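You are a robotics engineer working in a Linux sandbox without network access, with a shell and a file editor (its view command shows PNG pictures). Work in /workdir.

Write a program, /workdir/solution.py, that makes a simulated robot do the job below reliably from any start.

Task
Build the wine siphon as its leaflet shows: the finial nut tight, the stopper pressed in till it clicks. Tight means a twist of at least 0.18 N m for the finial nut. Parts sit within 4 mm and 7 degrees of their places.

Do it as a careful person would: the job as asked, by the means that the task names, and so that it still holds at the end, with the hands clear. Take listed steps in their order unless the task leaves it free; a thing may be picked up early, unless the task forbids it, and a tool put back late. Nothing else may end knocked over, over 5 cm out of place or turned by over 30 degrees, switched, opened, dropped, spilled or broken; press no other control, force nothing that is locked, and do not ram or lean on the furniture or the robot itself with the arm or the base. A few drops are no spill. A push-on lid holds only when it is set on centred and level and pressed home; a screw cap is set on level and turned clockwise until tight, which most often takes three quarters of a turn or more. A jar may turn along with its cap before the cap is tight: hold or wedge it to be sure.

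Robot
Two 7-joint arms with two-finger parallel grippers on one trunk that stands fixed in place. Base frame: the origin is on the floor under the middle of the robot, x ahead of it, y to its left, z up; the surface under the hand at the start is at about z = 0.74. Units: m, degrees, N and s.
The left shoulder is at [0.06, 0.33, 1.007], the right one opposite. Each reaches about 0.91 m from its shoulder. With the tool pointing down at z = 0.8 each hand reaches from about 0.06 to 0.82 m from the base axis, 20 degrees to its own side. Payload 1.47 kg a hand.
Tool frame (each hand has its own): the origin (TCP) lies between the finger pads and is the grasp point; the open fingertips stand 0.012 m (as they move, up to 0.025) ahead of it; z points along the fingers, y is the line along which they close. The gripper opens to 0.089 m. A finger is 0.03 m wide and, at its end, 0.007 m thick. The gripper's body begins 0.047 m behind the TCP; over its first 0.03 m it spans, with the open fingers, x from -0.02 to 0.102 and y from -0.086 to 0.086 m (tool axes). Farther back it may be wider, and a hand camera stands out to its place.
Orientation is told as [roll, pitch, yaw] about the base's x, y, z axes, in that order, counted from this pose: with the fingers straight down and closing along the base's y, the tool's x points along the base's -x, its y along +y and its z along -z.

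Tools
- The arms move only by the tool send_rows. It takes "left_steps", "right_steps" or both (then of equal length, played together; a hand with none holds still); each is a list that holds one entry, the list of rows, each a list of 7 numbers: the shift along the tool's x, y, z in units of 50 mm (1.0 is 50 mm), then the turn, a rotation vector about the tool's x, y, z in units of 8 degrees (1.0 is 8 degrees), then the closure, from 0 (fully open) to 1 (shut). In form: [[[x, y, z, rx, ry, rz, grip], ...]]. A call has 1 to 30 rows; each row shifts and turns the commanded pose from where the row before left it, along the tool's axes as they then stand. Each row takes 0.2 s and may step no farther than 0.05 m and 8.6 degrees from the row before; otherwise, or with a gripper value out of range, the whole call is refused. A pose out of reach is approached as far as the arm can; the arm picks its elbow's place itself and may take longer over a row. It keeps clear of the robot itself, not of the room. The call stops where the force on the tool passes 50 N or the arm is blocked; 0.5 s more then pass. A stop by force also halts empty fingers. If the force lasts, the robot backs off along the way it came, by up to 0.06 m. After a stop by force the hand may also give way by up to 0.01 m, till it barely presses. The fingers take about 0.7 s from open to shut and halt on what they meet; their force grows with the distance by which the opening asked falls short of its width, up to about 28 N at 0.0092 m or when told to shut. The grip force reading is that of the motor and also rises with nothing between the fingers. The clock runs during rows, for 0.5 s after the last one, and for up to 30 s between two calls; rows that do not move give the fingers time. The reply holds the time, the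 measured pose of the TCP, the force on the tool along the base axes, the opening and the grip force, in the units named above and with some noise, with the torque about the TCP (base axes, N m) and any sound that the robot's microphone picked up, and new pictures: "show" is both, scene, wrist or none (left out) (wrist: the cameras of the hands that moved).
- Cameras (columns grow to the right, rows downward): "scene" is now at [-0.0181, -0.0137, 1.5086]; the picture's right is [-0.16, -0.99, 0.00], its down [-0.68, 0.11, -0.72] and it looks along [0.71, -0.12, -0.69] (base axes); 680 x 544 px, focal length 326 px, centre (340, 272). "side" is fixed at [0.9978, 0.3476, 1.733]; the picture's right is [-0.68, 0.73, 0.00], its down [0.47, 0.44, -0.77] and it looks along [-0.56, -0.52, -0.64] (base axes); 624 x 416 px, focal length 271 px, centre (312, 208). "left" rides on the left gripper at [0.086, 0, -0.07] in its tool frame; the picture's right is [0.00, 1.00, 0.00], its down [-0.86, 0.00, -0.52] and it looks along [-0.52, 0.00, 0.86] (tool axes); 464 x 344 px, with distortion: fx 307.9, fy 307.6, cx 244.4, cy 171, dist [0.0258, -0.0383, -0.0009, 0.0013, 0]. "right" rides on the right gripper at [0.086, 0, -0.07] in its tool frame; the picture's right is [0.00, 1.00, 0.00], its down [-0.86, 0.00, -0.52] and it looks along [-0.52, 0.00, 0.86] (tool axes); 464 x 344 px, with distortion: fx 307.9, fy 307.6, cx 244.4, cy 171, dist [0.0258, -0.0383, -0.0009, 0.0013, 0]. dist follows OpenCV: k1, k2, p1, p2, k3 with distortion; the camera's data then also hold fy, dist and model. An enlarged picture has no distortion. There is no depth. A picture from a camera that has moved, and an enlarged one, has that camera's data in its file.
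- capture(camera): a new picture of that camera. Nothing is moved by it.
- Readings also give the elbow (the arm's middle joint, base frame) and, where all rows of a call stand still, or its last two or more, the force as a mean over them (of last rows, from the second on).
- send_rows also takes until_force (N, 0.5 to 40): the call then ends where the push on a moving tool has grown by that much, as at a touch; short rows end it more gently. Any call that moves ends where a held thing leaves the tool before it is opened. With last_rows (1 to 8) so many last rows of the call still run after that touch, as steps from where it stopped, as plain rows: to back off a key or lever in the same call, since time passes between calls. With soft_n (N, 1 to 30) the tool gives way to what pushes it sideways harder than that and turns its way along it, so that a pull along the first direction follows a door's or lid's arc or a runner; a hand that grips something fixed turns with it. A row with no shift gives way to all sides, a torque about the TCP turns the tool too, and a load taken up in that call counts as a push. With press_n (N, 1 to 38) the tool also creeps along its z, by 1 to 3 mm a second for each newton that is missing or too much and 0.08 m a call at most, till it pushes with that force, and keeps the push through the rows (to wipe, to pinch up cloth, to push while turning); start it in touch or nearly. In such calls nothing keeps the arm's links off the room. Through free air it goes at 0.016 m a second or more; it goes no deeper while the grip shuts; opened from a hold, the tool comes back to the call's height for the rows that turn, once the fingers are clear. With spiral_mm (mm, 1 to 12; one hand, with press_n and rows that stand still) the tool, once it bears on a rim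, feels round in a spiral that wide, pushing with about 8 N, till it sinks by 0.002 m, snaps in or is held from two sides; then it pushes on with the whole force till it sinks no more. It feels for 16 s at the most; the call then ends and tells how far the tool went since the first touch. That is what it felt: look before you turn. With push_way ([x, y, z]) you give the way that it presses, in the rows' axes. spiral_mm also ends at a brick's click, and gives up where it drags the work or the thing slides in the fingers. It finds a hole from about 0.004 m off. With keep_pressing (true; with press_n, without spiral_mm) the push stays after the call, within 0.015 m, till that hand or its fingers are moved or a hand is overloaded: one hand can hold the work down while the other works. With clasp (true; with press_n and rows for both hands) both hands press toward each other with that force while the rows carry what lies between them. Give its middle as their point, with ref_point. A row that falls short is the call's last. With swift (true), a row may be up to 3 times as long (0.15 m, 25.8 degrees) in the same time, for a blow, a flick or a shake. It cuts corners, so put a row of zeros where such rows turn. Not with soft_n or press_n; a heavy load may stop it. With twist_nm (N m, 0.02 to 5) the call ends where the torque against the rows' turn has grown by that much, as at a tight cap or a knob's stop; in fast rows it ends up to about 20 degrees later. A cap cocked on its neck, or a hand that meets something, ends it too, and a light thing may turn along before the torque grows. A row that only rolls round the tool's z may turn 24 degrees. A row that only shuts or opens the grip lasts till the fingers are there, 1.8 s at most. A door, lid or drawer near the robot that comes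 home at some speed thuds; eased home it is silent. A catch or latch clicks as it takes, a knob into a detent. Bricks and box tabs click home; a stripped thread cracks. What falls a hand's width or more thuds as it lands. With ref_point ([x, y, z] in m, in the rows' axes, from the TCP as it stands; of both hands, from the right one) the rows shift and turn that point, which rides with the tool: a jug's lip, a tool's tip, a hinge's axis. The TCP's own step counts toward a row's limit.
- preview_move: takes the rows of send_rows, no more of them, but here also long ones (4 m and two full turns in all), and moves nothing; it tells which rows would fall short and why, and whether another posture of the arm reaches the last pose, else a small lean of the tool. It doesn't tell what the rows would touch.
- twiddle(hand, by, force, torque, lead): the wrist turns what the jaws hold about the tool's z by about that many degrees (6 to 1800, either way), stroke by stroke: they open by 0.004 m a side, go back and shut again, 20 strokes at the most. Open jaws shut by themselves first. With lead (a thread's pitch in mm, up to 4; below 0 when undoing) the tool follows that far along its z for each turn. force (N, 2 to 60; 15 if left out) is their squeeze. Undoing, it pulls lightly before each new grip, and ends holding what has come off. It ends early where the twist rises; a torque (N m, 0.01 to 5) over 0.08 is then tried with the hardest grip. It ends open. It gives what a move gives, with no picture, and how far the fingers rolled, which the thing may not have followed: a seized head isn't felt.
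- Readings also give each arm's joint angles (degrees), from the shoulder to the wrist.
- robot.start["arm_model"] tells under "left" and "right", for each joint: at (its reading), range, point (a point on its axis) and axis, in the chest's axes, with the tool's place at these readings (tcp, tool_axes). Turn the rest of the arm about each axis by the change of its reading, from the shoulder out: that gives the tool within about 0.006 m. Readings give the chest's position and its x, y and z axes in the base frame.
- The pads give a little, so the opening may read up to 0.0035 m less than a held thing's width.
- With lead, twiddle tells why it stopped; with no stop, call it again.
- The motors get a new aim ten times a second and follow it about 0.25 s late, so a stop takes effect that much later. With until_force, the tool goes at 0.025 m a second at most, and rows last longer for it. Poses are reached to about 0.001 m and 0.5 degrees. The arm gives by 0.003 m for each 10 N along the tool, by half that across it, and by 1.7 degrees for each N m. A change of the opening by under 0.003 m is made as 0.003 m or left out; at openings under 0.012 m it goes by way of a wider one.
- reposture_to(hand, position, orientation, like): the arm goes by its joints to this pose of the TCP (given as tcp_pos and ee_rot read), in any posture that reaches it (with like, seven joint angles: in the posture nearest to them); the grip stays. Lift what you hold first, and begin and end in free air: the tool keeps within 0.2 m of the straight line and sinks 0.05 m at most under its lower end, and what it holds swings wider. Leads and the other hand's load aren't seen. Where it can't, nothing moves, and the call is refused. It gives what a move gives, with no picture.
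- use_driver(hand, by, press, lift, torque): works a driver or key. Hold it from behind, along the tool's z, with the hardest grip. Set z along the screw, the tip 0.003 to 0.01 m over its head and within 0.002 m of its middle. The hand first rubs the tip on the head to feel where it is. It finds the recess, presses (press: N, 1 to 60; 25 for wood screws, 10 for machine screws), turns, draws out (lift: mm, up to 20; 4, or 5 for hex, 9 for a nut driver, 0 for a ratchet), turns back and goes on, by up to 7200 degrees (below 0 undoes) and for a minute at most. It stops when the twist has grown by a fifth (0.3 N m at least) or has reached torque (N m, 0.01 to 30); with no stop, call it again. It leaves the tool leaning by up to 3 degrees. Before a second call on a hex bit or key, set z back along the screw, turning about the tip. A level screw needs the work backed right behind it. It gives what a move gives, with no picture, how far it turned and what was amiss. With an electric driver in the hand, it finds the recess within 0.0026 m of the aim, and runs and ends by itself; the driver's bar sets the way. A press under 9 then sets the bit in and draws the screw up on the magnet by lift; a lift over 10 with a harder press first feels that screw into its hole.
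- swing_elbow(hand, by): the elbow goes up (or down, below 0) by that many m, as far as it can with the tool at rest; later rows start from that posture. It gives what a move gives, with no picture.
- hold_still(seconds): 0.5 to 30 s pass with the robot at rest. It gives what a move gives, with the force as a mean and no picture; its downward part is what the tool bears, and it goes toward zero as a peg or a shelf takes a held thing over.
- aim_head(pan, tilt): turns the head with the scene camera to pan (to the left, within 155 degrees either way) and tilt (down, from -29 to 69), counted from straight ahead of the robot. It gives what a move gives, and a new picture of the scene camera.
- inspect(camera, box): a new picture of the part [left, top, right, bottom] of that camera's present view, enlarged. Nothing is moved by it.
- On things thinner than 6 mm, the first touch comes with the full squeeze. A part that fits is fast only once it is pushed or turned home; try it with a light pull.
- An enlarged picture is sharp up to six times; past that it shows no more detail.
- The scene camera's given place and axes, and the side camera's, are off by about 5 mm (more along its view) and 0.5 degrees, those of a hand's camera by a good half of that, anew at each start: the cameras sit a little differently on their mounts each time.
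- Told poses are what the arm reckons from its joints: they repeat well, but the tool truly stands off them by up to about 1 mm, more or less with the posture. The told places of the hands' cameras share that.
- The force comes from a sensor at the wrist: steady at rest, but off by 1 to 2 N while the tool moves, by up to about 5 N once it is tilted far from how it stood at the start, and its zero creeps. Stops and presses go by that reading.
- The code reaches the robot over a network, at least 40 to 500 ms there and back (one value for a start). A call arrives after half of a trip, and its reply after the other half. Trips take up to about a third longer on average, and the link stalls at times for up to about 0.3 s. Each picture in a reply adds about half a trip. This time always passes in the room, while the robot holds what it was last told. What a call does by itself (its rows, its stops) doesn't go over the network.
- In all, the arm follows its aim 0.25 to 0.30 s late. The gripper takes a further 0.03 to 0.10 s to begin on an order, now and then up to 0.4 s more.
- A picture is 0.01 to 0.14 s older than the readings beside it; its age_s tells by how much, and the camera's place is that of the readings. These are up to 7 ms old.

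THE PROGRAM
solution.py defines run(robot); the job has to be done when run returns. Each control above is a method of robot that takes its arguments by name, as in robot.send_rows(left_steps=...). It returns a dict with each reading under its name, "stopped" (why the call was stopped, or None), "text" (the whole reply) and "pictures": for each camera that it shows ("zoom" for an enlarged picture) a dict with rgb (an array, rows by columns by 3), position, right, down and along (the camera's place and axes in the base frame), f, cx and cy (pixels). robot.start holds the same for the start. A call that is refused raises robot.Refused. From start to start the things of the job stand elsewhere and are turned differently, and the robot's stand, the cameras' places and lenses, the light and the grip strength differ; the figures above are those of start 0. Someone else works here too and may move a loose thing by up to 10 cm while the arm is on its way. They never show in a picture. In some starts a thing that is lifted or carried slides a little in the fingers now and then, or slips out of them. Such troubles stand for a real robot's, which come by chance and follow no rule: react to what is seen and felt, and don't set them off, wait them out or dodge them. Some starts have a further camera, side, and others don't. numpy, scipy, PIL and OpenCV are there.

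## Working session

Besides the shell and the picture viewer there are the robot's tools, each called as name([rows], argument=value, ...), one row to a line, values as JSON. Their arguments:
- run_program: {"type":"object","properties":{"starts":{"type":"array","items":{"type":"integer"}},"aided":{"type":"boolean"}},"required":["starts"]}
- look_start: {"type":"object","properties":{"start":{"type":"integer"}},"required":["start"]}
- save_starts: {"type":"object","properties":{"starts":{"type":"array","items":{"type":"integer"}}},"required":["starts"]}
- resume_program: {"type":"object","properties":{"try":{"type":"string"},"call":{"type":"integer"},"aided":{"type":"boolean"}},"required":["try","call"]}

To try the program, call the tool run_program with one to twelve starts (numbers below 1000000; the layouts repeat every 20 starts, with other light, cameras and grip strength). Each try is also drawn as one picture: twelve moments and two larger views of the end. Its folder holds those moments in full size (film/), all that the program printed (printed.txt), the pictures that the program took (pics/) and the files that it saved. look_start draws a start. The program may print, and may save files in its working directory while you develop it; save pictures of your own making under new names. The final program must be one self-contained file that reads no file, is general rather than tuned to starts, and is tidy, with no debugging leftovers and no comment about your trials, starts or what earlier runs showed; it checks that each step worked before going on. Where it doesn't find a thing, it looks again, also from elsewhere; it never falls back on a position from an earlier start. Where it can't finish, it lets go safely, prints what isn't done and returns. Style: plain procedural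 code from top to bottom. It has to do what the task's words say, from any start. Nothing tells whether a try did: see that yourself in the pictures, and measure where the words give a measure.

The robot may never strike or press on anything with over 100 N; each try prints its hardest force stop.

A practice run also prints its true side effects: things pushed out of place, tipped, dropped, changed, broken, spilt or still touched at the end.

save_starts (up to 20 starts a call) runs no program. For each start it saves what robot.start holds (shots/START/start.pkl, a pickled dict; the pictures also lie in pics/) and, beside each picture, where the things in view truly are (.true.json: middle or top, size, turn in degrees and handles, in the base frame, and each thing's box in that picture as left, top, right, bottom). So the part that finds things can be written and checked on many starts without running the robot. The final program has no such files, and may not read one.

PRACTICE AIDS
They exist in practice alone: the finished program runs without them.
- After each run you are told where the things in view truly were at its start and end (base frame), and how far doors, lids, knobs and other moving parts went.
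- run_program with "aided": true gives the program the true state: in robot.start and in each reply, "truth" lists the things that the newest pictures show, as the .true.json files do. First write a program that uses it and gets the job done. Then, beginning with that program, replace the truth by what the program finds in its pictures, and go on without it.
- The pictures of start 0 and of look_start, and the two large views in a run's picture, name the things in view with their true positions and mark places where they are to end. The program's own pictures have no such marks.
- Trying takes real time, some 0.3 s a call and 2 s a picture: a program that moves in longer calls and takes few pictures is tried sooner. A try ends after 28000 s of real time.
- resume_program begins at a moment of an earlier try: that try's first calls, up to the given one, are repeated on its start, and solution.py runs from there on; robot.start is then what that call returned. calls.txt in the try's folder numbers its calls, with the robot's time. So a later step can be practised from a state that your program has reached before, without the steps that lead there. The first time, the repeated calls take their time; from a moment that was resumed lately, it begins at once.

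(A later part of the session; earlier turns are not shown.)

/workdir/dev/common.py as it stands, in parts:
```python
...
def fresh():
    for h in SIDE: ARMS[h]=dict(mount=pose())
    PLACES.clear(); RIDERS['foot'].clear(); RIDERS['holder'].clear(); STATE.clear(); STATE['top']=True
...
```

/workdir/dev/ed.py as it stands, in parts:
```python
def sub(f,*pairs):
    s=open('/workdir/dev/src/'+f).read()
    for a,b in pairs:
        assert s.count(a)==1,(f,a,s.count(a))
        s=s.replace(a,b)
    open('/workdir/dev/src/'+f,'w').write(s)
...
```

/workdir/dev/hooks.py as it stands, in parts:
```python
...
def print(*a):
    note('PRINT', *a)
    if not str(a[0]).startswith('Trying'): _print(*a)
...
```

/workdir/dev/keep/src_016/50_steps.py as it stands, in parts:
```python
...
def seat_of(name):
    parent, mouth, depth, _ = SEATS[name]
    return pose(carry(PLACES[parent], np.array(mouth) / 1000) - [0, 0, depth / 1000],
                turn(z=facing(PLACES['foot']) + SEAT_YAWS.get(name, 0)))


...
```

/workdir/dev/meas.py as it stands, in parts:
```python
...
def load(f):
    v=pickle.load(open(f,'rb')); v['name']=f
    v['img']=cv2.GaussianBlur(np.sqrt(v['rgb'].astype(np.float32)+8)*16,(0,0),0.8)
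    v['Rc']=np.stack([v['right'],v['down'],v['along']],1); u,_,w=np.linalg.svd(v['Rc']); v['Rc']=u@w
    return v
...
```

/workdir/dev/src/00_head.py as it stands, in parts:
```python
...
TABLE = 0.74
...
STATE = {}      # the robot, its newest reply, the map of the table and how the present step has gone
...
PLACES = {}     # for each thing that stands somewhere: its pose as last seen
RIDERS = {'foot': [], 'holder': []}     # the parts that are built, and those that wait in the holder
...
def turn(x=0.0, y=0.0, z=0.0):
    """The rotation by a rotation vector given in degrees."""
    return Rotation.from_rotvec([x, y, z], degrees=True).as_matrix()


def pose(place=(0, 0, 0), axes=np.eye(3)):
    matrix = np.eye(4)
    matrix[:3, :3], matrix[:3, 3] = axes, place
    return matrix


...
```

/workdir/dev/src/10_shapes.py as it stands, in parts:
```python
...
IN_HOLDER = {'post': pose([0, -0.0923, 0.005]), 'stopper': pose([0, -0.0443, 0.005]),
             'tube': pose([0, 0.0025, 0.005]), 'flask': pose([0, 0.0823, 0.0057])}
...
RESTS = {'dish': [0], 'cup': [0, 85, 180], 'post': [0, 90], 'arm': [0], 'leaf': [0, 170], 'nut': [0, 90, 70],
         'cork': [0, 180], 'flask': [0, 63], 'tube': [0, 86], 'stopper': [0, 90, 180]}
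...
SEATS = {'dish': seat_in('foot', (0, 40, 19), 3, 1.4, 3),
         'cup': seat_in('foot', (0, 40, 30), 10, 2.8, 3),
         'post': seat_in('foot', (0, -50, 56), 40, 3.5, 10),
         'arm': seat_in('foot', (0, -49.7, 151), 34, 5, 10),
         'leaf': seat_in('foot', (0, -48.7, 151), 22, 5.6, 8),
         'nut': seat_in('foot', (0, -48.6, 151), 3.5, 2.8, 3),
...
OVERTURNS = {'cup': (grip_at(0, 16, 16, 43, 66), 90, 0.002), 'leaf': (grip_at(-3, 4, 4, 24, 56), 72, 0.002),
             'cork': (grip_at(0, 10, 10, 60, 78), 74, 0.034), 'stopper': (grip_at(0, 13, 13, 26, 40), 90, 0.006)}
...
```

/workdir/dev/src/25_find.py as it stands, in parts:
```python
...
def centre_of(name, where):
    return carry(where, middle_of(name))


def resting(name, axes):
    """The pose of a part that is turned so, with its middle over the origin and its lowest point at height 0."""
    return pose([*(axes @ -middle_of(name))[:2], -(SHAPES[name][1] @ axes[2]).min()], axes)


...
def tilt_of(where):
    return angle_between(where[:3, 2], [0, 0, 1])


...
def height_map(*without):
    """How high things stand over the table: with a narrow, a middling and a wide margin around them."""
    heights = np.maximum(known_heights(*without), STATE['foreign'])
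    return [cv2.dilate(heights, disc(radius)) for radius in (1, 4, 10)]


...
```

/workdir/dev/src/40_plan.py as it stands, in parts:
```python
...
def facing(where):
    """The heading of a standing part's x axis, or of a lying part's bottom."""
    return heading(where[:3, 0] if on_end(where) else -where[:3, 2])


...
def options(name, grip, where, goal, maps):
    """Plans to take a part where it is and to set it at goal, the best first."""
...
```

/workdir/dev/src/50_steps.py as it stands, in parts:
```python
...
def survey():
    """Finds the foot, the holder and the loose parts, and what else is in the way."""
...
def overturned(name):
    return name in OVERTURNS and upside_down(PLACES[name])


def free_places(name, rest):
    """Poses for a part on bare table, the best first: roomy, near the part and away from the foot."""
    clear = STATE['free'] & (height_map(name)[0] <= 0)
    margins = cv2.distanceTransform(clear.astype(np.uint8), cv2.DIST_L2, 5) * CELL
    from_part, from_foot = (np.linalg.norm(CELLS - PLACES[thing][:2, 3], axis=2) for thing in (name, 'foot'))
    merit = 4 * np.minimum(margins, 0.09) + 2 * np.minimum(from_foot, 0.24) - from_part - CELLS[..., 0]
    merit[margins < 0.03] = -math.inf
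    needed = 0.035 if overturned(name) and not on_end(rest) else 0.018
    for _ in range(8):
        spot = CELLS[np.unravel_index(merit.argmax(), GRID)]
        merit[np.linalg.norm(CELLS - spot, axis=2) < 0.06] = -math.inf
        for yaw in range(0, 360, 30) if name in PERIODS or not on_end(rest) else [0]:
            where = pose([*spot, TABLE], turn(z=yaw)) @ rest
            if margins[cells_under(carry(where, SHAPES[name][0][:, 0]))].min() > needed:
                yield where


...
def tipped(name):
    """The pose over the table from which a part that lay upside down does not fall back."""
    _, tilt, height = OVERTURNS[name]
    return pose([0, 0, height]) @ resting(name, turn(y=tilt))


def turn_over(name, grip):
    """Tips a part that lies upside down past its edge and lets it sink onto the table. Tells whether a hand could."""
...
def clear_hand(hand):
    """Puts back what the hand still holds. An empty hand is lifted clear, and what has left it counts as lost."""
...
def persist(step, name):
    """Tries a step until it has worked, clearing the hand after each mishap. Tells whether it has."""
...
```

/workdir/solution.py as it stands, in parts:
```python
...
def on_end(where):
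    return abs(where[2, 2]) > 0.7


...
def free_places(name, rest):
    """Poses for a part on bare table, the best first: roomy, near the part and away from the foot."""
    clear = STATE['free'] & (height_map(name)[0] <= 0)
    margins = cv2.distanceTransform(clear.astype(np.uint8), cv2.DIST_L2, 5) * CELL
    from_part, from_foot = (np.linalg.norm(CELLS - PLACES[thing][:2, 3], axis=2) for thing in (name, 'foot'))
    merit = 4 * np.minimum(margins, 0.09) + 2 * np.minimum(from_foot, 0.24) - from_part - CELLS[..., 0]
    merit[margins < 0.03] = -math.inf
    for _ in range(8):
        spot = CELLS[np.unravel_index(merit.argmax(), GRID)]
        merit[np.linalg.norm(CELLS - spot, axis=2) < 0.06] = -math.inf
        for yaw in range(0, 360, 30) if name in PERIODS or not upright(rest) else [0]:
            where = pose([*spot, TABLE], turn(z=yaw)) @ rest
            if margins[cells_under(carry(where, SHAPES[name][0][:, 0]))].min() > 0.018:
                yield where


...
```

```bash
cd /workdir/dev; cat src/10_shapes.py; cat t_over3.py; cat x_flip.py
```

```text
# ---------------------------------------------------------------- shapes (given in mm, kept in m)

def loft(rings):
    """A mesh through equally long rings: its edges (two ends, two face normals) and its triangles."""
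    here = np.array(rings, float) / 1000
    onward = np.roll(here, -1, axis=1)
    normals = np.cross(onward[1:] - here[:-1], here[1:] - onward[:-1])
    normals /= np.linalg.norm(normals, axis=2, keepdims=True) + 1e-18
    edges = [np.stack([here[:-1], here[1:], normals, np.roll(normals, 1, axis=1)], axis=2),
             np.stack([here[1:-1], onward[1:-1], normals[:-1], normals[1:]], axis=2)]
    if np.allclose(here[0], here[-1]):
        edges.append(np.stack([here[0], onward[0], normals[-1], normals[0]], axis=1))
    faces = [np.stack([here[:-1], onward[:-1], onward[1:]], axis=2),
             np.stack([here[:-1], onward[1:], here[1:]], axis=2)]
    return np.concatenate([e.reshape(-1, 4, 3) for e in edges]), np.concatenate(faces).reshape(-1, 3, 3)


def ring(outline, z):
    return np.column_stack([outline, np.full(len(outline), z)])


def rectangle(a, b):
    return np.array([[a, b], [-a, b], [-a, -b], [a, -b]], float)


def solid(outline, profile, at=(0, 0)):
    """The outline, scaled and raised by each pair of the profile."""
    return loft([ring(outline * scale + at, z) for scale, z in profile])


def slab(outline, bottom, top, at=(0, 0)):
    return solid(outline, [(0, bottom), (1, bottom), (1, top), (0, top)], at)


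def sleeve(outline, outer, inner, bottom, top, at=(0, 0)):
    return solid(outline, [(outer, bottom), (outer, top), (inner, top), (inner, bottom), (outer, bottom)], at)


def joined(*meshes):
    return np.concatenate([m[0] for m in meshes]), np.concatenate([m[1] for m in meshes])


def placed(mesh, where):
    edges = np.concatenate([carry(where, mesh[0][:, :2]), mesh[0][:, 2:] @ where[:3, :3].T], axis=1)
    return edges, carry(where, mesh[1])


SQUARE = rectangle(1, 1)
ROUND = 1.003 * np.array([[math.cos(a), math.sin(a)] for a in np.arange(32) * math.pi / 16])
BLADE = np.array([(50.9, 11.7), (40.8, 12.9), (37.9, 26.7), (26, 18.8), (16.2, 23.7)])
PLATE = [ring(rectangle(55 - inset, 95 - inset), z)
         for inset, z in ((2.7, 0), (0.3, 2.5), (0.3, 13.5), (0.6, 14.7), (1.5, 15.6), (2.7, 16))]
STUD = solid(ROUND, [(0, 124), (3, 124), (3, 133.5), (2, 135), (0, 135)])
SHAPES = {
    'foot': joined(loft([PLATE[0] * [0, 0, 1], *PLATE, PLATE[-1] * [0, 0, 1]]),
                   sleeve(ROUND, 33.6, 30.3, 16, 19, (0, 40)), sleeve(SQUARE, 12.8, 7.35, 16, 56, (0, -50))),
    'holder': joined(slab(rectangle(35, 117), 0, 5), slab(15 * SQUARE, 5, 40, (0, -92.3)),
                     slab(15.3 * SQUARE, 5, 14, (0, -44.3)), slab(18 * SQUARE, 5, 40, (0, 2.5)),
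                     slab(28 * SQUARE, 5, 55.6, (0, 82.3))),
    'dish': solid(ROUND, [(0, 0), (29, 0), (29, 14), (25.8, 14), (25.8, 4), (0, 4)]),
    'cup': solid(ROUND, [(0, 0), (19, 0), (23, 47.6), (20, 47.6), (16, 4), (0, 4)]),
    'post': joined(solid(SQUARE, [(0, 0), (5, 0), (7, 2), (7, 101), (5, 101), (5, 120.5), (3, 124), (0, 124)]), STUD),
    'arm': joined(sleeve(SQUARE, 11.9, 5.5, 0, 12), slab(rectangle(22.8, 6), 0, 12, (34.7, 0)),
                  sleeve(ROUND, 33, 26, 0, 12, (90, 0))),
    'leaf': joined(sleeve(SQUARE, 11.9, 5.7, 0, 12),
                   slab(np.array([(61.7, 0), *BLADE, (10.5, 0), *BLADE[::-1] * [1, -1]]) - [30, 0], 0, 2.8, (30, 0))),
    'nut': solid(ROUND, [(0, 0), (9, 0), (9, 11.2), (13.2, 14.1), (13.2, 25.3), (3, 35.2), (0, 35.2)]),
    'cork': solid(ROUND, [(24.5, 0), (24.5, 8), (30, 8), (30, 18), (21, 18), (21, 0), (24.5, 0)]),
    'flask': solid(ROUND, [(0, 0), (4.5, 0), (7, 12), (20, 35), (20, 49.5), (27.5, 50), (34, 60), (38.3, 70),
                           (39.8, 80), (38.3, 90), (35, 100), (27.5, 110), (19.5, 120), (15.5, 127), (15.5, 154),
                           (12.4, 154), (12.4, 127), (0, 127)]),
    'tube': solid(ROUND, [(0, 0), (6.5, 0), (10.4, 5), (10.4, 70), (16, 70), (16, 82), (8.35, 82), (8.35, 60),
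                          (0, 60)]),
    'stopper': solid(ROUND, [(0, 0), (6.5, 0), (7.9, 1.5), (7.9, 9), (13, 9), (13, 22.3), (12.6, 23.7),
                             (11.7, 24.6), (10.3, 25), (0, 25)]),
}
IN_HOLDER = {'post': pose([0, -0.0923, 0.005]), 'stopper': pose([0, -0.0443, 0.005]),
             'tube': pose([0, 0.0025, 0.005]), 'flask': pose([0, 0.0823, 0.0057])}
# The tilts at which a part comes to rest.
RESTS = {'dish': [0], 'cup': [0, 85, 180], 'post': [0, 90], 'arm': [0], 'leaf': [0, 170], 'nut': [0, 90, 70],
         'cork': [0, 180], 'flask': [0, 63], 'tube': [0, 86], 'stopper': [0, 90, 180]}
TOPPLING = ('post', 'flask', 'tube')
PERIODS = {'foot': 360, 'holder': 360, 'arm': 360, 'leaf': 360, 'post': 90}
TINTS = {'dish': (0.08, -0.09, 0.2), 'nut': (0.07, -0.23, 0.1), 'leaf': (-0.15, -0.11, 0.1),
         'cup': (-0.03, 0, 0.08), 'cork': (-0.01, -0.03, 0.08)}
# Weights for the logarithms of red, green and blue, whose sum is about 1 higher on a part than on wood.
COLOURS = {'dish': (4, 0, -2), 'cup': (-3, 4, 3), 'post': (-5, 0, 3), 'arm': (-5, 0, 3), 'leaf': (-5, 6, -1),
           'nut': (1, 3, -4), 'cork': (1, 4, -2), 'flask': (-3, 3, -1), 'tube': (-3, 0, 3), 'stopper': (2, -3, 1)}


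# ---------------------------------------------------------------- how the parts are taken and where they go

Seat = namedtuple('Seat', 'parent mouth depth slack push')
Grip = namedtuple('Grip', 'point lowest width opening')
Plan = namedtuple('Plan', 'cost hand grip spot grasp release')


def seat_in(parent, mouth, depth, slack, push):
    """Where a part enters, how deep it goes and how far short of that it may seem (mm), and the push it may get (N)."""
    return Seat(parent, np.array(mouth) / 1000, depth / 1000, slack / 1000, push)


def grip_at(x, z, lowest, width, opening):
    """Where the pads take a part, how low on it they may come, its width there and the opening around it (mm)."""
    return Grip(np.array([x, 0, z]) / 1000, lowest / 1000, width / 1000, opening / 1000)


# In the leaflet's order. The arm's weight leans the post a little.
SEATS = {'dish': seat_in('foot', (0, 40, 19), 3, 1.4, 3),
         'cup': seat_in('foot', (0, 40, 30), 10, 2.8, 3),
         'post': seat_in('foot', (0, -50, 56), 40, 3.5, 10),
         'arm': seat_in('foot', (0, -49.7, 151), 34, 5, 10),
         'leaf': seat_in('foot', (0, -48.7, 151), 22, 5.6, 8),
         'nut': seat_in('foot', (0, -48.6, 151), 3.5, 2.8, 3),
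         'cork': seat_in('arm', (90, 0, 12), 8, 2.5, 3),
         'flask': seat_in('cork', (0, 0, 18), 50, 3.5, 6),
         'tube': seat_in('flask', (0, 0, 154), 70, 3.5, 6),
         'stopper': seat_in('tube', (0, 0, 82), 7.3, 4, 6)}
SEAT_YAWS = {'arm': 90, 'leaf': -90}
DROOPS = {'arm': pose([0, 0, 0.001], turn(y=4.2)), 'leaf': pose([0, 0, 0.004], turn(y=13))}    # until the nut is tight
MAY_LEAN = {'dish': 2.4, 'arm': 9, 'leaf': 20}
MAY_STRAY = {'cup': 0.0028}
PLAY = {'cork': 0.0012, 'flask': 0.0015, 'tube': 0.0035, 'stopper': 0.0035}
THREAD = 0.0062

# The first grip is the usual one. The others free a part that has fallen into a tight place.
GRIPS = {'dish': [grip_at(0, 9.5, 5, 58, opening) for opening in (76, 67)],
         'cup': [grip_at(0, 42, 28, 45, opening) for opening in (66, 55)],
         'post': [grip_at(0, 92, 60, 14, 34), *(grip_at(0, z, z - 20, 14, 26) for z in (92, 70, 48, 26))],
         'arm': [grip_at(35, 7, 2, 12, 32), grip_at(35, 7, 2, 12, 22), grip_at(90, 7, 2, 66, 78)],
         'leaf': [grip_at(0, 8.5, 4.5, 24, opening) for opening in (44, 33)],
         'nut': [grip_at(0, 19.7, 2.5, 27, opening) for opening in (46, 35)],
         'cork': [grip_at(0, 14, 10, 60, opening) for opening in (78, 69)],
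         'flask': [grip_at(0, 144, 132, 31, opening) for opening in (52, 41)],
         'tube': [grip_at(0, 77, 71.5, 32, 48), *(grip_at(0, z, z - 10, 21, 32) for z in (48, 25))],
         'stopper': [grip_at(0, 18, 11.5, 26, opening) for opening in (40, 34)]}
# For a part that lies upside down: the grip, the tilt at which it is let go, and the height that the hand needs then.
OVERTURNS = {'cup': (grip_at(0, 16, 16, 43, 66), 90, 0.002), 'leaf': (grip_at(-3, 4, 4, 24, 56), 72, 0.002),
             'cork': (grip_at(0, 10, 10, 60, 78), 74, 0.034), 'stopper': (grip_at(0, 13, 13, 26, 40), 90, 0.006)}

WIDEST = 0.0888
POSTURE = [25, -45, -25, 134, -16, 86, -130]
LOOKOUTS = [[(0.33, 0.33, 0.28), (0.33, 0.1, 0.28), (0.5, 0.1, 0.32), (0.5, 0.33, 0.32)],
            [(0.42, 0.48, 0.32), (0.42, 0.21, 0.32), (0.58, 0.21, 0.34), (0.56, 0.46, 0.34)]]
SEEN = 0.35     # the share of a thing's edges that has to show for it to count as seen


def finger_reach(gap):
    """How far the fingertips stand ahead of the TCP at this opening."""
    return float(np.interp(gap, [0, 0.013, 0.026, 0.044, 0.062, 0.076, WIDEST],
                           [0.0245, 0.0255, 0.0255, 0.024, 0.0211, 0.0176, 0.0127]))


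def finger_mesh(gap, whole=True):
    """Both fingers in the tool's frame: pad, plate and rib, and if whole the knuckle too."""
    tip, inside = finger_reach(gap) * 1000, gap * 500
    layers = [(15.3, 1.4, 41, 2.1, 0, 2.4), (15.9, 0, 41, 2.7, 2.4, 6.9), (7.5, 10.5, 53, 1, 6.9, 14)]
    pieces = []
    for half, front, back, bevel, near, far in layers + whole * [(13, 38, 66, 1, 2, 30)]:
        outline = np.array([(half, tip - back), (half, tip - front - bevel), (half - bevel, tip - front),
                            (bevel - half, tip - front), (-half, tip - front - bevel), (-half, tip - back)])
        middle = outline.mean(axis=0)
        pieces += [slab(outline - middle, inside + near, inside + far, middle),
                   slab(outline - middle, -inside - far, -inside - near, middle)]
    return placed(joined(*pieces), pose(axes=turn(x=90)))


exec(open('/workdir/dev/common.py').read())
def note(*a): pass
seen=set()
for f in sorted(glob.glob('/workdir/runs/0[2-4]*/world2.pkl'))[::-1]:
    k=int(f.split('start')[1].split('/')[0])%20
    if k in seen: continue
    seen.add(k); out=[]
    for name in OVERTURNS:
        fresh(); P,STATE['foreign'],STATE['free'],STATE['wood']=pickle.load(open(f,'rb')); PLACES.update(P); STATE['failed']=[]
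        RIDERS['foot'][:]=list(SEATS)[:list(SEATS).index(name)]
        for n in RIDERS['foot']: PLACES[n]=seat_of(n)
        PLACES[name]=pose([*P[name][:2,3],TABLE])@resting(name,turn(y=RESTS[name][-1]))
        g=list(free_places(name,tipped(name))); maps=height_map(name)
        ok=sum(bool(options(name,OVERTURNS[name][0],next_pose(name,x)@np.linalg.inv(tipped(name))@resting(name,turn(y=RESTS[name][-1])) if 0 else pose([*centre_of(name,x)[:2],TABLE],turn(z=facing(x)+180))@resting(name,turn(y=RESTS[name][-1])),x,maps)) for x in g[:24:2])
        out.append((name,len(g),ok))
    print(k,out,flush=True)

# ================================================================ parts put into known attitudes by the robot
_confirm, _add_part, _insert, _search = confirm, add_part, insert, search
_FLIP = {n for n, p in (('cup', 0.35), ('leaf', 0.6), ('cork', 0.7)) if np.random.rand() < p}
_DROPS = {'stopper': 3, 'cup': 1 * ('cup' in _FLIP)}
def search(name):
    _search(name); t = _TRUTH.get(name)
    if t and name in OVERTURNS: note('SAMPLE', name, 'x', _N['look'] - 5, t['centre'], 'true tilt', t['tilt'], 'found', round(tilt_of(PLACES[name])), ((centre_of(name, PLACES[name]) - t['centre']) * 1000).round(1))
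def _flip(name):
    global confirm
    w, keep = PLACES[name], OVERTURNS[name]
    PLACES[name] = pose([*centre_of(name, w)[:2], TABLE], turn(z=facing(w) + 180)) @ resting(name, turn(y=RESTS[name][-1]))
    OVERTURNS[name] = (keep[0]._replace(width=0.045) if name == 'cup' else keep[0], {'leaf': 66, 'cork': 70, 'cup': 90}[name], keep[2]); confirm = lambda *a: None
    try:
        if turn_over(name, OVERTURNS[name][0]): return True
        PLACES[name] = w
        if name == 'leaf':
            PLACES[name] = pose([*centre_of(name, w)[:2], TABLE], turn(z=facing(w) + 180)) @ resting(name, turn(y=170))
            goal = next(stopovers(name, keep[0])); PLACES[name] = w; confirm = _confirm
            w = pose([*centre_of(name, goal)[:2], TABLE], turn(z=facing(goal))) @ resting(name, turn())
            plan = choose(name, w, GRIPS[name]); take(name, plan); set_down(plan.hand, plan.release, w); _FLIP.add(name)
        return True
    finally: OVERTURNS[name], confirm = keep, _confirm
def add_part(name):
    if name in _FLIP:
        _FLIP.remove(name); note('INJECT flip', name); _flip(name); return False
    return _add_part(name)
def insert(hand, name, release):
    if not _DROPS.get(name): return _insert(hand, name, release)
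    _DROPS[name] -= 1
    maps, points, best = height_map(name), hand_points(ARMS[hand]['grip'].opening), []
    for tilt, lift in ((180, 0.001), (np.random.choice([-56, 56]), 0.02), (0, 0.02)):
        for rank, goal in enumerate(list(free_places(name, resting(name, turn())))[:4]):
            for yaw in range(0, 360, 30):
                st = aligned(hand, np.array([0, 0, 0, yaw, 0]), pose([*goal[:2, 3], TABLE], turn(z=yaw)) @ resting(name, turn(y=tilt)))
                for up in np.arange(lift, lift + 0.05, 0.003) if abs(st[4]) < 60 else ():
                    cost, s = rate(hand, raised(st, up), maps, points, 0.03)
                    if cost < math.inf: best.append((cost + 30 * up + 0.1 * rank + 0.2 * np.random.rand(), s)); break
        if best: break
    note('INJECT drop', name, tilt); travel(hand, min(best, key=lambda b: b[0])[1]); LOST.add(name); let_go(hand)
    raise Trouble('an emulated slip')
```

```bash
cd /workdir/dev; python3 - <<'E'
from ed import *
sub('src/50_steps.py',
("""    merit[margins < 0.03] = -math.inf
    needed = 0.035 if overturned(name) and not on_end(rest) else 0.018
""","""    merit[margins < (0.07 if overturned(name) and not on_end(rest) else 0.03)] = -math.inf     # Room to topple.
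"""),
(".min() > needed:", ".min() > 0.018:"))
sub('src/10_shapes.py', ("'stopper': [0, 90, 180]}", "'stopper': [0, 90, 55, 180]}"), ("74, 0.034)", "74, 0.036)"))
E
cat ed.py; cat common.py; cat build.py; time python3 t_over3.py; cp keep/final_034.py /workdir/solution.py
```

```text
def sub(f,*pairs):
    s=open('/workdir/dev/src/'+f).read()
    for a,b in pairs:
        assert s.count(a)==1,(f,a,s.count(a))
        s=s.replace(a,b)
    open('/workdir/dev/src/'+f,'w').write(s)
def block(f,start,end,new):
    s=open('/workdir/dev/src/'+f).read(); a=s.index(start); b=s.index(end,a) if end else len(s)
    open('/workdir/dev/src/'+f,'w').write(s[:a]+new+s[b:])
import glob,pickle,time,sys,os
def source(upto='99'):
    return ''.join(open(f).read() for f in sorted(glob.glob('/workdir/dev/src/*.py')) if os.path.basename(f)[:2]<=upto)
def note(*a): print(*a)
exec(compile(source(),'solution','exec'))
np.set_printoptions(suppress=True,precision=2,linewidth=200)
def load_view(f):
    p=pickle.load(open(f,'rb')); T=p['tool']
    if isinstance(T,tuple): T=pose(*T)
    return view_of(p,p['hand'],T,p.get('gap',WIDEST))
def fresh():
    for h in SIDE: ARMS[h]=dict(mount=pose())
    PLACES.clear(); RIDERS['foot'].clear(); RIDERS['holder'].clear(); STATE.clear(); STATE['top']=True
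def overlay(view,things,creases=True,others=(),scale=1):
    im=cv2.resize(view['rgb'],None,fx=scale,fy=scale,interpolation=cv2.INTER_CUBIC)
    for mesh,where in things:
        px,n,_=expected_edges(view,placed(mesh,where),pose(where[:3,3]),others,creases)
        if len(px)==0: continue
        m,s,_=edge_misses(view,px,n,2)
        for p,mm,ss in zip(px,m,s):
            x,y=np.round((p+0.5)*scale-0.5).astype(int); cv2.circle(im,(int(x),int(y)),1 if scale>1 else 0,(0,255,0) if abs(mm)<1 and ss>3 else (255,0,255),-1)
    return im
def sheet(ims,out,cols=4):
    ims=list(ims); h=max(i.shape[0] for i in ims); w=max(i.shape[1] for i in ims)
    ims=[cv2.copyMakeBorder(i,0,h-i.shape[0],0,w-i.shape[1],cv2.BORDER_CONSTANT) for i in ims]
    while len(ims)%cols: ims.append(ims[0]*0)
    cv2.imwrite(out,np.vstack([np.hstack(ims[i:i+cols]) for i in range(0,len(ims),cols)])[...,::-1])
NAMES={'copper drip dish':'dish','stoneware tasting cup':'cup','square iron post':'post','ring arm':'arm','iron vine leaf':'leaf','cork ring':'cork','siphon flask':'flask','ice tube':'tube','finial nut':'nut','tube stopper':'stopper','parts holder':'holder','siphon foot':'foot'}
def mid(name,where):
    v=SHAPES[name][1].reshape(-1,3); return carry(where,(v.min(0)+v.max(0))/2)
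def load_look(f):
    p=pickle.load(open(f,'rb')); v=p['view']; v['image']=softened(v['rgb']); v['field']=edge_field(v['image'])
    PLACES.clear(); PLACES.update(p['places']); RIDERS.update(p['riders']); return v,p
import json
def load_zoom(f,hand='left',gap=0.06):
    p=json.load(open(f.replace('.png','.json'))); p['rgb']=cv2.imread(f)[...,::-1].copy()
    cam=pose(p['position'],np.column_stack([p['right'],p['down'],p['along']]))
    u,_,vt=np.linalg.svd(cam[:3,:3]); cam[:3,:3]=u@vt; p['right'],p['down'],p['along']=cam[:3,:3].T
    a=math.atan2(0.52,0.86); m=pose([0.086,0,-0.07],np.column_stack([[0,1,0],[-math.cos(a),0,-math.sin(a)],[-math.sin(a),0,math.cos(a)]]))
    return view_of(p,hand,cam@np.linalg.inv(m),gap)
import glob,sys,re
src='\n\n'.join(open(f).read().strip('\n')+'\n' for f in sorted(glob.glob('/workdir/dev/src/*.py')))
if 'final' in sys.argv:
    src=re.sub(r"^ *(if [^\n]*: )?note\([^\n]*\n",'',src,flags=re.M)
else: src+=''.join(open(f'/workdir/dev/{f}.py').read() for f in ['hooks']+sys.argv[1:])
compile(src,'s','exec'); open('/workdir/solution.py','w').write(src); print(len(src.splitlines()),'lines')
11 [('cup', 60, 4), ('leaf', 84, 0), ('cork', 96, 7), ('stopper', 72, 6)]
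10 [('cup', 64, 4), ('leaf', 84, 4), ('cork', 96, 6), ('stopper', 84, 6)]
9 [('cup', 72, 5), ('leaf', 82, 5), ('cork', 96, 6), ('stopper', 72, 5)]
8 [('cup', 72, 6), ('leaf', 96, 0), ('cork', 96, 9), ('stopper', 87, 7)]
7 [('cup', 60, 5), ('leaf', 96, 2), ('cork', 84, 7), ('stopper', 72, 4)]
6 [('cup', 84, 5), ('leaf', 96, 5), ('cork', 96, 5), ('stopper', 84, 6)]
5 [('cup', 55, 5), ('leaf', 72, 1), ('cork', 96, 5), ('stopper', 72, 6)]
4 [('cup', 72, 6), ('leaf', 96, 7), ('cork', 96, 7), ('stopper', 72, 7)]
3 [('cup', 72, 8), ('leaf', 96, 0), ('cork', 96, 7), ('stopper', 84, 6)]
2 [('cup', 64, 3), ('leaf', 96, 3), ('cork', 96, 6), ('stopper', 96, 6)]
1 [('cup', 68, 5), ('leaf', 96, 7), ('cork', 96, 6), ('stopper', 92, 6)]
0 [('cup', 72, 6), ('leaf', 96, 9), ('cork', 96, 7), ('stopper', 72, 8)]
15 [('cup', 86, 4), ('leaf', 96, 4), ('cork', 96, 7), ('stopper', 84, 6)]
13 [('cup', 60, 6), ('leaf', 84, 5), ('cork', 96, 8), ('stopper', 96, 7)]
19 [('cup', 96, 4), ('leaf', 96, 7), ('cork', 96, 5), ('stopper', 84, 4)]
18 [('cup', 0, 0), ('leaf', 52, 3), ('cork', 96, 6), ('stopper', 86, 3)]
17 [('cup', 53, 8), ('leaf', 90, 1), ('cork', 96, 6), ('stopper', 84, 5)]
16 [('cup', 53, 7), ('leaf', 72, 1), ('cork', 96, 6), ('stopper', 72, 5)]
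14 [('cup', 72, 6), ('leaf', 96, 4), ('cork', 96, 6), ('stopper', 72, 5)]
12 [('cup', 72, 6), ('leaf', 84, 5), ('cork', 96, 5), ('stopper', 94, 6)]Traceback (most recent call last):
  File "<stdin>", line 2, in <module>
  File "/workdir/dev/ed.py", line 2, in sub
    s=open('/workdir/dev/src/'+f).read()
      ~~~~^^^^^^^^^^^^^^^^^^^^^^^
FileNotFoundError: [Errno 2] No such file or directory: '/workdir/dev/src/src/50_steps.py'

real	2m35.008s
user	2m32.650s
sys	0m1.648s
```

```bash
cd /workdir/dev; cat src/25_find.py | sed -n 200,420p; cat hooks.py
```

```text
def calibrate_depth(hand, views):
    """Slides a hand's camera along its axis until the things that it shows stand on the table."""
    views, slides = [view for view in views if view['hand'] == hand], []
    for name in ('foot', 'holder', 'cork', 'arm', 'leaf', 'dish'):
        others = [mesh[1] for mesh in scenery(name)]
        for view in best_views(views, placed(SHAPES[name], PLACES[name])):
            where, share = fit([view], SHAPES[name], PLACES[name], (4, 4, 5, 0.3, 0.3, 1), others, size=0)
            slides += [(TABLE - where[2, 3]) / view['camera'][2, 2]] * (share > 0.5) * (2 if name == 'foot' else 1)
    shift_camera(hand, views, pose([0, 0, np.median([0, *slides])]))
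    note('depth', hand, (np.sort(slides) * 1000).round(1))


# ---------------------------------------------------------------- finding a part that has fallen

VOXEL = 0.004
TILE = 64       # the width in voxels of the patch that is searched at a time
TILES = list(itertools.product((0.4, 0.62, 0.8), np.arange(-0.66, 0.7, 0.22)))


def middle_of(name):
    return (SHAPES[name][1].min(axis=(0, 1)) + SHAPES[name][1].max(axis=(0, 1))) / 2


def centre_of(name, where):
    return carry(where, middle_of(name))


def resting(name, axes):
    """The pose of a part that is turned so, with its middle over the origin and its lowest point at height 0."""
    return pose([*(axes @ -middle_of(name))[:2], -(SHAPES[name][1] @ axes[2]).min()], axes)


def attitudes(name):
    """Ways in which a part may lie, so close together that its outline changes little from one to the next."""
    step = min(15, math.degrees(0.022 / np.ptp(SHAPES[name][1], axis=(0, 1)).max()))
    if name in DROOPS:
        slants = [turn(), *(turn(z=way) @ turn(y=14) @ turn(z=-way) for way in range(0, 360, 60))]
        return [turn(z=yaw) @ slant @ turn(y=tilt) for yaw in np.arange(0, 360, step) for slant in slants
                for tilt in RESTS[name]]
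    tilts = [*RESTS[name], *np.arange(step, min(max(RESTS[name]) + 31, 170), step)]
    return [turn(z=yaw) @ turn(y=tilt) for tilt in tilts
            for yaw in np.arange(0, 360, step / max(math.sin(math.radians(tilt)), 0.01))]


def tilt_of(where):
    return angle_between(where[:3, 2], [0, 0, 1])


def upright(where):
    return where[2, 2] > 0.7


def upside_down(where):
    return where[2, 2] < -0.7


def on_end(where):
    return upright(where) or upside_down(where)


def novel(view, name):
    """The view without the edges of known things, and with the way towards more of a part's colour on each edge."""
    signal = np.log(view['image']) @ np.float32(COLOURS[name])
    contrast = np.dstack([cv2.Sobel(signal, cv2.CV_32F, *order, scale=1 / 8) for order in ((1, 0), (0, 1))])
    contrast /= (cv2.dilate(np.linalg.norm(contrast, axis=2), np.ones((5, 5))) + 0.08)[..., None]
    unknown = 1 - grown(painted(signal.shape, project(view, view['fingers'])), 2).astype(np.uint8)
    for mesh in scenery(name):
        for pixel in project(view, outline_points(mesh, view['camera'][:3, 3], 0.002, [])[0]).clip(-9, 9999):
            cv2.circle(unknown, pixel.round().astype(int).tolist(), 2, 0, -1)
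    return dict(view, field=view['field'] * unknown[..., None], contrast=contrast * unknown[..., None])


def silhouette(view, mesh, spacing, others=()):
    """Points on the silhouette of a mesh, and weights that read off the contrast and the edge field there."""
    points, directions = outline_points(mesh, view['camera'][:3, 3], spacing, others, creases=False)
    inward = (project(view, points + 1e-4 * directions) - project(view, points)) @ [1j, -1]
    weights = np.column_stack([inward, 0.5 * inward ** 2 / (abs(inward) + 1e-9)]).conj() / (abs(inward).sum() + 1e-9)
    return points, weights.astype(np.complex64)


def evidence(view, blur):
    return cv2.GaussianBlur(np.dstack([view['contrast'], view['field']]), (0, 0), blur) * max(blur, 1)


def fallen_proposals(name, views, place):
    """Likely poses of a part around a place, on the table or on what stands there, with their scores."""
    reach = math.ceil(np.linalg.norm(SHAPES[name][1] - middle_of(name), axis=2).max() / VOXEL) + 1
    steps = (np.arange(TILE + 2 * reach) - TILE // 2 - reach) * VOXEL
    ground = np.stack(np.meshgrid(steps, steps, indexing='ij'), axis=2) + place
    spots = ground[reach:-reach, reach:-reach]
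    support = cv2.dilate(known_heights(name), disc(reach))[cells_under(spots.reshape(-1, 2))].reshape(TILE, TILE)
    levels = np.arange(0, support.max() + 0.005, 2 * VOXEL)
    prior = -0.03 * (levels > 0)[:, None, None] - (levels[:, None, None] > support + 0.005)
    volumes = []
    for view in views:
        fields = evidence(view, 2.5) / len(views)
        volume = np.stack([read_off(fields, project(view, np.dstack([ground, np.full(ground.shape[:2], height)])))
                           for height in TABLE + VOXEL * np.arange(2 * len(levels) + 2 * reach)])
        volume = np.moveaxis(volume.view(np.complex64), 3, 0).copy()
        volumes.append(sliding_window_view(volume, (2, 2 * len(levels), TILE, TILE))[0, ..., ::2, :, :])
    found = []
    for axes in attitudes(name):
        where, score = pose([*place, TABLE]) @ resting(name, axes), prior
        mesh = placed(SHAPES[name], where)
        for view, volume in zip(views, volumes):
            points, weights = silhouette(view, mesh, reach * VOXEL / 6)
            x, y, z = (np.round((points - [*place, TABLE]) / VOXEL).astype(int) + [reach, reach, 0]).T
            score = score + np.tensordot(weights, volume[z, x, y], 2).real
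        level, *cell = np.unravel_index(score.argmax(), score.shape)
        found.append((score.max(), pose([*(spots[tuple(cell)] - place), levels[level]]) @ where))
    return found


def fit_fallen(name, views, where, spreads):
    """Measures a part near a pose. Gives how well it shows there, and its pose."""
    near, others = best_views(views, placed(SHAPES[name], where)), [mesh[1] for mesh in scenery(name)]
    for spread in spreads:
        where, merit = fit(near, SHAPES[name], where, spread, others, pose(centre_of(name, where)), size=0.007)
    for view in near:
        points, weights = silhouette(view, placed(SHAPES[name], where), 0.002, others)
        if len(points):
            fields = read_off(evidence(view, 0.5), project(view, points)[None]).view(np.complex64)
            merit += (fields * weights).real.sum() / len(near)
    return merit, where


def find_fallen(name, views, places, guesses, least):
    """Searches the views for a part at the guessed poses and, however it lies, near the places. Records its pose."""
    views, heights, proposed = [novel(view, name) for view in views], cv2.erode(known_heights(name), disc(1)), []
    for place in places:
        near = best_views(views, placed(SHAPES[name], pose([*place, TABLE])), 3)
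        proposed += fallen_proposals(name, near, place) if near else []
    proposed = [where for _, where in sorted(proposed, key=lambda proposal: -proposal[0])
                if STATE['top'][cells_under(centre_of(name, where)[None])]]
    stable = [where for where in proposed if round(tilt_of(where)) in RESTS[name]]
    results = [(merit + 0.25, where) for guess in guesses
               for merit, where in [fit_fallen(name, views, guess, [(1.5, 1.5, 0.5, 1, 1, 3)])]]
    for starts, bonus, spreads in ((stable[:8], 0.15, [(3, 3, 1.5, 0.3, 0.3, 6), (1, 1, 1, 0.3, 0.3, 2)]),
                                   (proposed[:16], 0, [(3, 3, 4, 6, 6, 6), (1, 1, 2, 3, 3, 3)])):
        for merit, where in (fit_fallen(name, views, start, spreads) for start in starts):
            under, _ = outline_points(placed(SHAPES[name], where), where[:3, 3] - [0.001, 0.002, 5], 0.002, [])
            buried = np.clip(TABLE + heights[cells_under(under)] - under[:, 2] - 0.002, 0, 0.008).mean()
            over = carry(where, SHAPES[name][1])[..., 2].min() - TABLE
            results.append((merit + bonus - 300 * buried, pose([0, 0, -over * (over < 0.002)]) @ where))
    merit, where = max(results, key=lambda result: result[0], default=(0, None))
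    note('fallen', name, [(round(float(r[0]), 2), centre_of(name, r[1]).round(3).tolist(), round(tilt_of(r[1]))) for r in sorted(results, key=lambda r: -r[0])[:2]], [round(float(r[0]), 2) for r in results[:len(guesses)]])
    if merit > least:
        PLACES[name] = where
        unlist(name)
    return merit > least


# ---------------------------------------------------------------- what stands in the way

def chart(views):
    """Adds views to the map of the table: where it is free, and how high the things are that are no parts.

    Deep things are taken to rise like standing leaflets.
    """
    known = np.concatenate([mesh[1] for mesh in scenery()])
    layers = [bare_wood(views), sum(map(footprint, scenery())) > 0]
    layers += [np.any([from_above(view, 0, left_out)[1] for view in views], axis=0) for left_out in ((), [known])]
    bare, under, shown, past = STATE['seen'] = STATE.get('seen', False) | np.array(layers)
    foreign = (~grown(bare, 1) & (past | ~shown) & ~grown(under, 4) & STATE['top']).astype(np.uint8)
    foreign = cv2.morphologyEx(foreign, cv2.MORPH_OPEN, disc(4))
    foreign = cv2.morphologyEx(foreign, cv2.MORPH_CLOSE, np.ones((1, 41)))
    wide = cv2.morphologyEx(foreign, cv2.MORPH_OPEN, np.ones((1, 91)))
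    foreign |= np.maximum.accumulate(wide, axis=0)
    depth = np.zeros(GRID, np.float32)
    for row in range(1, GRID[0]):
        depth[row] = (depth[row - 1] + CELL) * foreign[row]
    STATE['foreign'] = np.clip(2.7 * depth, 0.055, 0.28) * foreign
    STATE['free'] = grown(bare | under, 5) & (foreign == 0) & STATE['top']


def known_heights(*without):
    heights = np.zeros(GRID, np.float32)
    faces = np.concatenate([mesh[1] for mesh in scenery(*without)])
    faces = faces[np.cross(faces[:, 1] - faces[:, 0], faces[:, 2] - faces[:, 0])[:, 2] > 0]
    for face in faces[np.argsort(faces[..., 2].max(axis=1))]:
        corners = ((face[:, :2] - CORNER) / CELL)[:, ::-1].round().astype(np.int32)
        cv2.fillConvexPoly(heights, corners, face[:, 2].max() - TABLE)
    return heights


def height_map(*without):
    """How high things stand over the table: with a narrow, a middling and a wide margin around them."""
    heights = np.maximum(known_heights(*without), STATE['foreign'])
    return [cv2.dilate(heights, disc(radius)) for radius in (1, 4, 10)]


def cells_under(points):
    return tuple(np.clip(((points[:, :2] - CORNER) / CELL).round().astype(int), 0, np.array(GRID) - 1).T)


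def clearance(heights, points):
    return float((points[:, 2] - TABLE - heights[cells_under(points)]).min())


def box_points(spacing, *limits):
    """Points on the faces of a box, and of its mirror image across the gap. Given in mm, kept in m."""
    axes = [np.linspace(low, high, math.ceil((high - low) / spacing) + 1) for low, high in limits]
    points = np.stack(np.meshgrid(*axes), axis=3).reshape(-1, 3)
    points = points[((points == points.min(axis=0)) | (points == points.max(axis=0))).any(axis=1)]
    return np.vstack([points, points * [1, -1, 1]]) / 1000


def hand_points(gap):
    """The fingers and the rest of the hand, as points in the tool's frame."""
    tip, inside = finger_reach(gap) * 1000, gap * 500
    fingers = [box_points(5, (-15.5, 15.5), (inside, inside + 7), (tip - 40, tip)),
               box_points(5, (-8, 8), (inside + 7, inside + 14), (-40, tip - 10))]
    body = [box_points(9, (-13, 13), (inside, inside + 42), (-65, tip - 48)),
            box_points(12, (-24, 34), (0, 54), (-110, -47)), box_points(12, (34, 110), (0, 20), (-100, -56)),
            box_points(14, (-58, 40), (0, 45), (-160, -84)), box_points(18, (-50, 50), (0, 50), (-290, -160))]
    return np.vstack(fingers), np.vstack(body)




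# ================================================================ development hooks
import time as _time, traceback as _tb, pickle as _pk
np.set_printoptions(suppress=True, linewidth=250)
_LOG = open('log.txt', 'w'); _N = dict(look=0, t0=_time.time())
_NAMES={'copper drip dish':'dish','stoneware tasting cup':'cup','square iron post':'post','ring arm':'arm','iron vine leaf':'leaf','cork ring':'cork','siphon flask':'flask','ice tube':'tube','finial nut':'nut','tube stopper':'stopper','parts holder':'holder','siphon foot':'foot'}
_TRUTH = {}; _T = {}
def _mid(name, where):
    v = SHAPES[name][1].reshape(-1, 3); return carry(where, (v.min(0) + v.max(0)) / 2)
def note(*a):
    _LOG.write(f"{STATE['reply']['time']:6.1f} L{_N['look']} " + ' '.join(map(str, a)) + '\n'); _LOG.flush()
    if a[0] == 'TROUBLE':
        _N['tr'] = _N.get('tr', 0) + 1
        if _N['tr'] > 16: raise RuntimeError('too many troubles')
def _take_truth(r):
    for t in r.get('truth') or []:
        if t['name'] in _NAMES: _TRUTH[_NAMES[t['name']]] = t
class _Robot:
    def __init__(self, robot): self._r = robot; self.start = robot.start; self.Refused = robot.Refused
    def __getattr__(self, k):
        def f(**kw):
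            if STATE['reply']['time'] > 1500: raise RuntimeError('too long')
            t0 = _time.time(); r = getattr(self._r, k)(**kw); _take_truth(r); _T[k] = _T.get(k, 0) + _time.time() - t0
            if r.get('stopped') and 'as much as was asked' not in r['stopped']: note('STOP', k, r['stopped'])
            if r.get('heard'): note('HEARD', r['heard'])
            for key in r:
                if 'out of reach' in key: note('REACH', key)
            return r
        return f
_look, _refit, _run = look, refit, run
_print = print
def print(*a):
    note('PRINT', *a)
    if not str(a[0]).startswith('Trying'): _print(*a)
def look(hand):
    v = _look(hand); _N['look'] += 1; v['n'] = _N['look']; v['draw'] = cv2.resize(v['rgb'], None, fx=1.5, fy=1.5, interpolation=cv2.INTER_CUBIC)
    cv2.putText(v['draw'], f"L{v['n']} {hand[0]}", (4, 22), 0, 0.7, (255, 255, 0), 2); cv2.imwrite(f"v{v['n']:03d}.jpg", v['draw'][..., ::-1])
    _pk.dump(dict(view={k: v[k] for k in ('camera', 'f', 'centre', 'rgb', 'tool', 'fingers')}, places=dict(PLACES), riders={k: list(x) for k, x in RIDERS.items()}, truth=dict(_TRUTH), hand=hand, holds=ARMS[hand]['holds'], gap=float(reading(hand, 'finger_gap'))), open(f"v{v['n']:03d}.pkl", 'wb'))
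    return v
def refit(name, views, *a, **k):
    where, share = _refit(name, views, *a, **k); v = views[-1]
    if name in _TRUTH and STATE['robot'].start.get('truth'): note('      true err', name, ((_mid(name, where) - _TRUTH[name]['centre']) * 1000).round(1), 'tilt', round(angle_between(where[:3, 2], [0, 0, 1]), 1), _TRUTH[name]['tilt'])
    try:
        px, n, _ = expected_edges(v, placed(SHAPES[name], where), pose(where[:3, 3]), [m[1] for m in scenery(name)], True)
        m, s, _ = edge_misses(v, px, n, 2)
        for p, mm, ss in zip(px, m, s):
            x, y = np.round((p + 0.5) * 1.5 - 0.5).astype(int); cv2.circle(v['draw'], (int(x), int(y)), 1, (0, 255, 0) if abs(mm) < 1 and ss > 3 else (255, 0, 255), -1)
        cv2.imwrite(f"v{v['n']:03d}.jpg", v['draw'][..., ::-1])
    except Exception: pass
    return where, share
def run(robot):
    try: _run(_Robot(robot))
    except Exception: note(_tb.format_exc()); print('CRASH', _tb.format_exc()[-80:])
    note('END real', round(_time.time() - _N['t0']), {k: round(v) for k, v in _T.items()}, 'cpu', round(_time.process_time()))
_survey = survey
def survey():
    _survey(); _pk.dump((dict(PLACES), STATE['foreign'], STATE['free'], STATE['wood']), open('world2.pkl', 'wb'))

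_centre, _press, _let_go = centre, press, let_go
def _stack(tag):
    if STATE['robot'].start.get('truth'):
        STATE['robot'].capture(camera=STATE['tried'][0]); ax = np.array(_TRUTH['foot']['centre'][:2]) + [0, 0.04]
        note('    stack', tag, {n: (((np.array(_TRUTH[n]['centre'][:2]) - ax) * 1000).round().astype(int).tolist(), _TRUTH[n]['tilt']) for n in ('cork', 'flask', 'tube', 'stopper') if n in _TRUTH and np.hypot(*(np.array(_TRUTH[n]['centre'][:2]) - ax)) < 0.02}, 'tcp', (reading(STATE['tried'][0], 'tcp_pos') * 1000).round(1))
def centre(hand, name):
    _stack('before centre'); r = _centre(hand, name); _stack('after centre'); return r
def press(hand):
    _stack('before press'); return _press(hand)
def let_go(hand):
    name = ARMS[hand]['holds']; _let_go(hand)
    if name in PLAY: _stack('after let go')
```

```bash
cd /workdir/dev; python3 - <<'E'
from ed import *
sub('50_steps.py',
("""    merit[margins < 0.03] = -math.inf
    needed = 0.035 if overturned(name) and not on_end(rest) else 0.018
""","""    merit[margins < (0.07 if overturned(name) and not on_end(rest) else 0.03)] = -math.inf     # Room to topple.
"""),
(".min() > needed:", ".min() > 0.018:"))
sub('10_shapes.py', ("'stopper': [0, 90, 180]}", "'stopper': [0, 90, 55, 180]}"), ("74, 0.034)", "74, 0.036)"))
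E
cat > t_over4.py <<'E'
exec(open('/workdir/dev/common.py').read())
def note(*a): pass
seen=set()
for f in sorted(glob.glob('/workdir/runs/0[2-4]*/world2.pkl'))[::-1]:
    k=int(f.split('start')[1].split('/')[0])%20
    if k in seen: continue
    seen.add(k); out=[]
    for name in OVERTURNS:
        fresh(); P,STATE['foreign'],STATE['free'],STATE['wood']=pickle.load(open(f,'rb')); PLACES.update(P); STATE['failed']=[]
        RIDERS['foot'][:]=list(SEATS)[:list(SEATS).index(name)]
        for n in RIDERS['foot']: PLACES[n]=seat_of(n)
        PLACES[name]=pose([*P[name][:2,3],TABLE])@resting(name,turn(y=RESTS[name][-1]))
        g=list(free_places(name,tipped(name))); maps=height_map(name)
        out.append((name,len(g)))
    print(k,out,flush=True)
E
time python3 t_over4.py
```

```text
11 [('cup', 96), ('leaf', 96), ('cork', 96), ('stopper', 96)]
10 [('cup', 96), ('leaf', 96), ('cork', 96), ('stopper', 96)]
9 [('cup', 96), ('leaf', 96), ('cork', 96), ('stopper', 96)]
8 [('cup', 96), ('leaf', 96), ('cork', 96), ('stopper', 96)]
7 [('cup', 96), ('leaf', 96), ('cork', 96), ('stopper', 96)]
6 [('cup', 96), ('leaf', 96), ('cork', 96), ('stopper', 96)]
5 [('cup', 96), ('leaf', 96), ('cork', 96), ('stopper', 96)]
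4 [('cup', 96), ('leaf', 96), ('cork', 96), ('stopper', 96)]
3 [('cup', 96), ('leaf', 96), ('cork', 96), ('stopper', 96)]
2 [('cup', 96), ('leaf', 96), ('cork', 96), ('stopper', 96)]
1 [('cup', 96), ('leaf', 96), ('cork', 96), ('stopper', 96)]
0 [('cup', 96), ('leaf', 96), ('cork', 96), ('stopper', 96)]
15 [('cup', 96), ('leaf', 96), ('cork', 96), ('stopper', 96)]
13 [('cup', 96), ('leaf', 96), ('cork', 96), ('stopper', 96)]
19 [('cup', 96), ('leaf', 96), ('cork', 96), ('stopper', 96)]
18 [('cup', 96), ('leaf', 96), ('cork', 96), ('stopper', 96)]
17 [('cup', 96), ('leaf', 96), ('cork', 96), ('stopper', 96)]
16 [('cup', 96), ('leaf', 96), ('cork', 96), ('stopper', 96)]
14 [('cup', 96), ('leaf', 96), ('cork', 96), ('stopper', 96)]
12 [('cup', 96), ('leaf', 96), ('cork', 96), ('stopper', 96)]
real	0m22.674s
user	0m21.245s
sys	0m1.497s
```

```bash
cd /workdir/dev; cat > x_flip2.py <<'E'

# ================================================================ parts turned over by the robot, and back
_confirm, _search = confirm, search
def search(name):
    _search(name); t = _TRUTH.get(name)
    if t and name in OVERTURNS: note('SAMPLE', name, 'x', _N['look'] - 5, t['centre'], 'true tilt', t['tilt'], 'found', round(tilt_of(PLACES[name])), ((centre_of(name, PLACES[name]) - t['centre']) * 1000).round(1))
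def _flip(name):
    global confirm
    w, keep = PLACES[name], OVERTURNS[name]
    PLACES[name] = pose([*centre_of(name, w)[:2], TABLE], turn(z=facing(w) + 180)) @ resting(name, turn(y=RESTS[name][-1]))
    OVERTURNS[name] = (keep[0]._replace(width=0.045) if name == 'cup' else keep[0]._replace(point=np.array([0, 0, 0.007]), lowest=0.007), {'leaf': 66, 'cork': 70, 'cup': 76}[name], {'cork': 0.045, 'cup': 0.01}[name]); confirm = lambda *a: None
    try:
        if turn_over(name, OVERTURNS[name][0]): return True
        PLACES[name] = w; note('no flip possible')
    finally: OVERTURNS[name], confirm = keep, _confirm
def build():
    survey(); STATE['failed'] = []
    for name in ('cork', 'cup'):
        note('INJECT flip', name); STATE['failed'] = []
        try: _flip(name)
        except Trouble as t: note('hook trouble', t); clear_hand(STATE['tried'][0])
        note('RESULT', name, persist(stand_up, name), _TRUTH[name]['tilt'])
E
cat > t_hook.py <<'E'
exec(open('/workdir/dev/common.py').read())
def note(*a): pass
seen=set()
for f in sorted(glob.glob('/workdir/runs/0[2-4]*/world2.pkl'))[::-1]:
    k=int(f.split('start')[1].split('/')[0])%20
    if k in seen or k>5: continue
    seen.add(k); out=[]
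    for name,tilt,h in (('cork',70,0.045),('cup',76,0.01),('cup',66,0.015)):
        fresh(); P,STATE['foreign'],STATE['free'],STATE['wood']=pickle.load(open(f,'rb')); PLACES.update(P); STATE['failed']=[]
        RIDERS['holder']+=IN_HOLDER
        keep=OVERTURNS[name]
        PLACES[name]=pose([*P[name][:2,3],TABLE])@resting(name,turn(y=RESTS[name][-1]))
        OVERTURNS[name]=(keep[0]._replace(width=0.045) if name == 'cup' else keep[0]._replace(point=np.array([0, 0, 0.007]), lowest=0.007),tilt,h)
        g=list(free_places(name,tipped(name))); maps=height_map(name)
        out.append((name,tilt,sum(bool(options(name,OVERTURNS[name][0],PLACES[name],x,maps)) for x in g[:12])))
        OVERTURNS[name]=keep
    print(k,out,flush=True)
E
time timeout 100 python3 t_hook.py; python3 build.py x_flip2
```

```text
5 [('cork', 70, 3), ('cup', 76, 0), ('cup', 66, 0)]
4 [('cork', 70, 6), ('cup', 76, 0), ('cup', 66, 0)]
3 [('cork', 70, 6), ('cup', 76, 0), ('cup', 66, 0)]
2 [('cork', 70, 3), ('cup', 76, 0), ('cup', 66, 0)]
1 [('cork', 70, 4), ('cup', 76, 0), ('cup', 66, 0)]
0 [('cork', 70, 4), ('cup', 76, 0), ('cup', 66, 0)]
1977 lines
real	0m23.457s
user	0m23.253s
sys	0m0.409s
```

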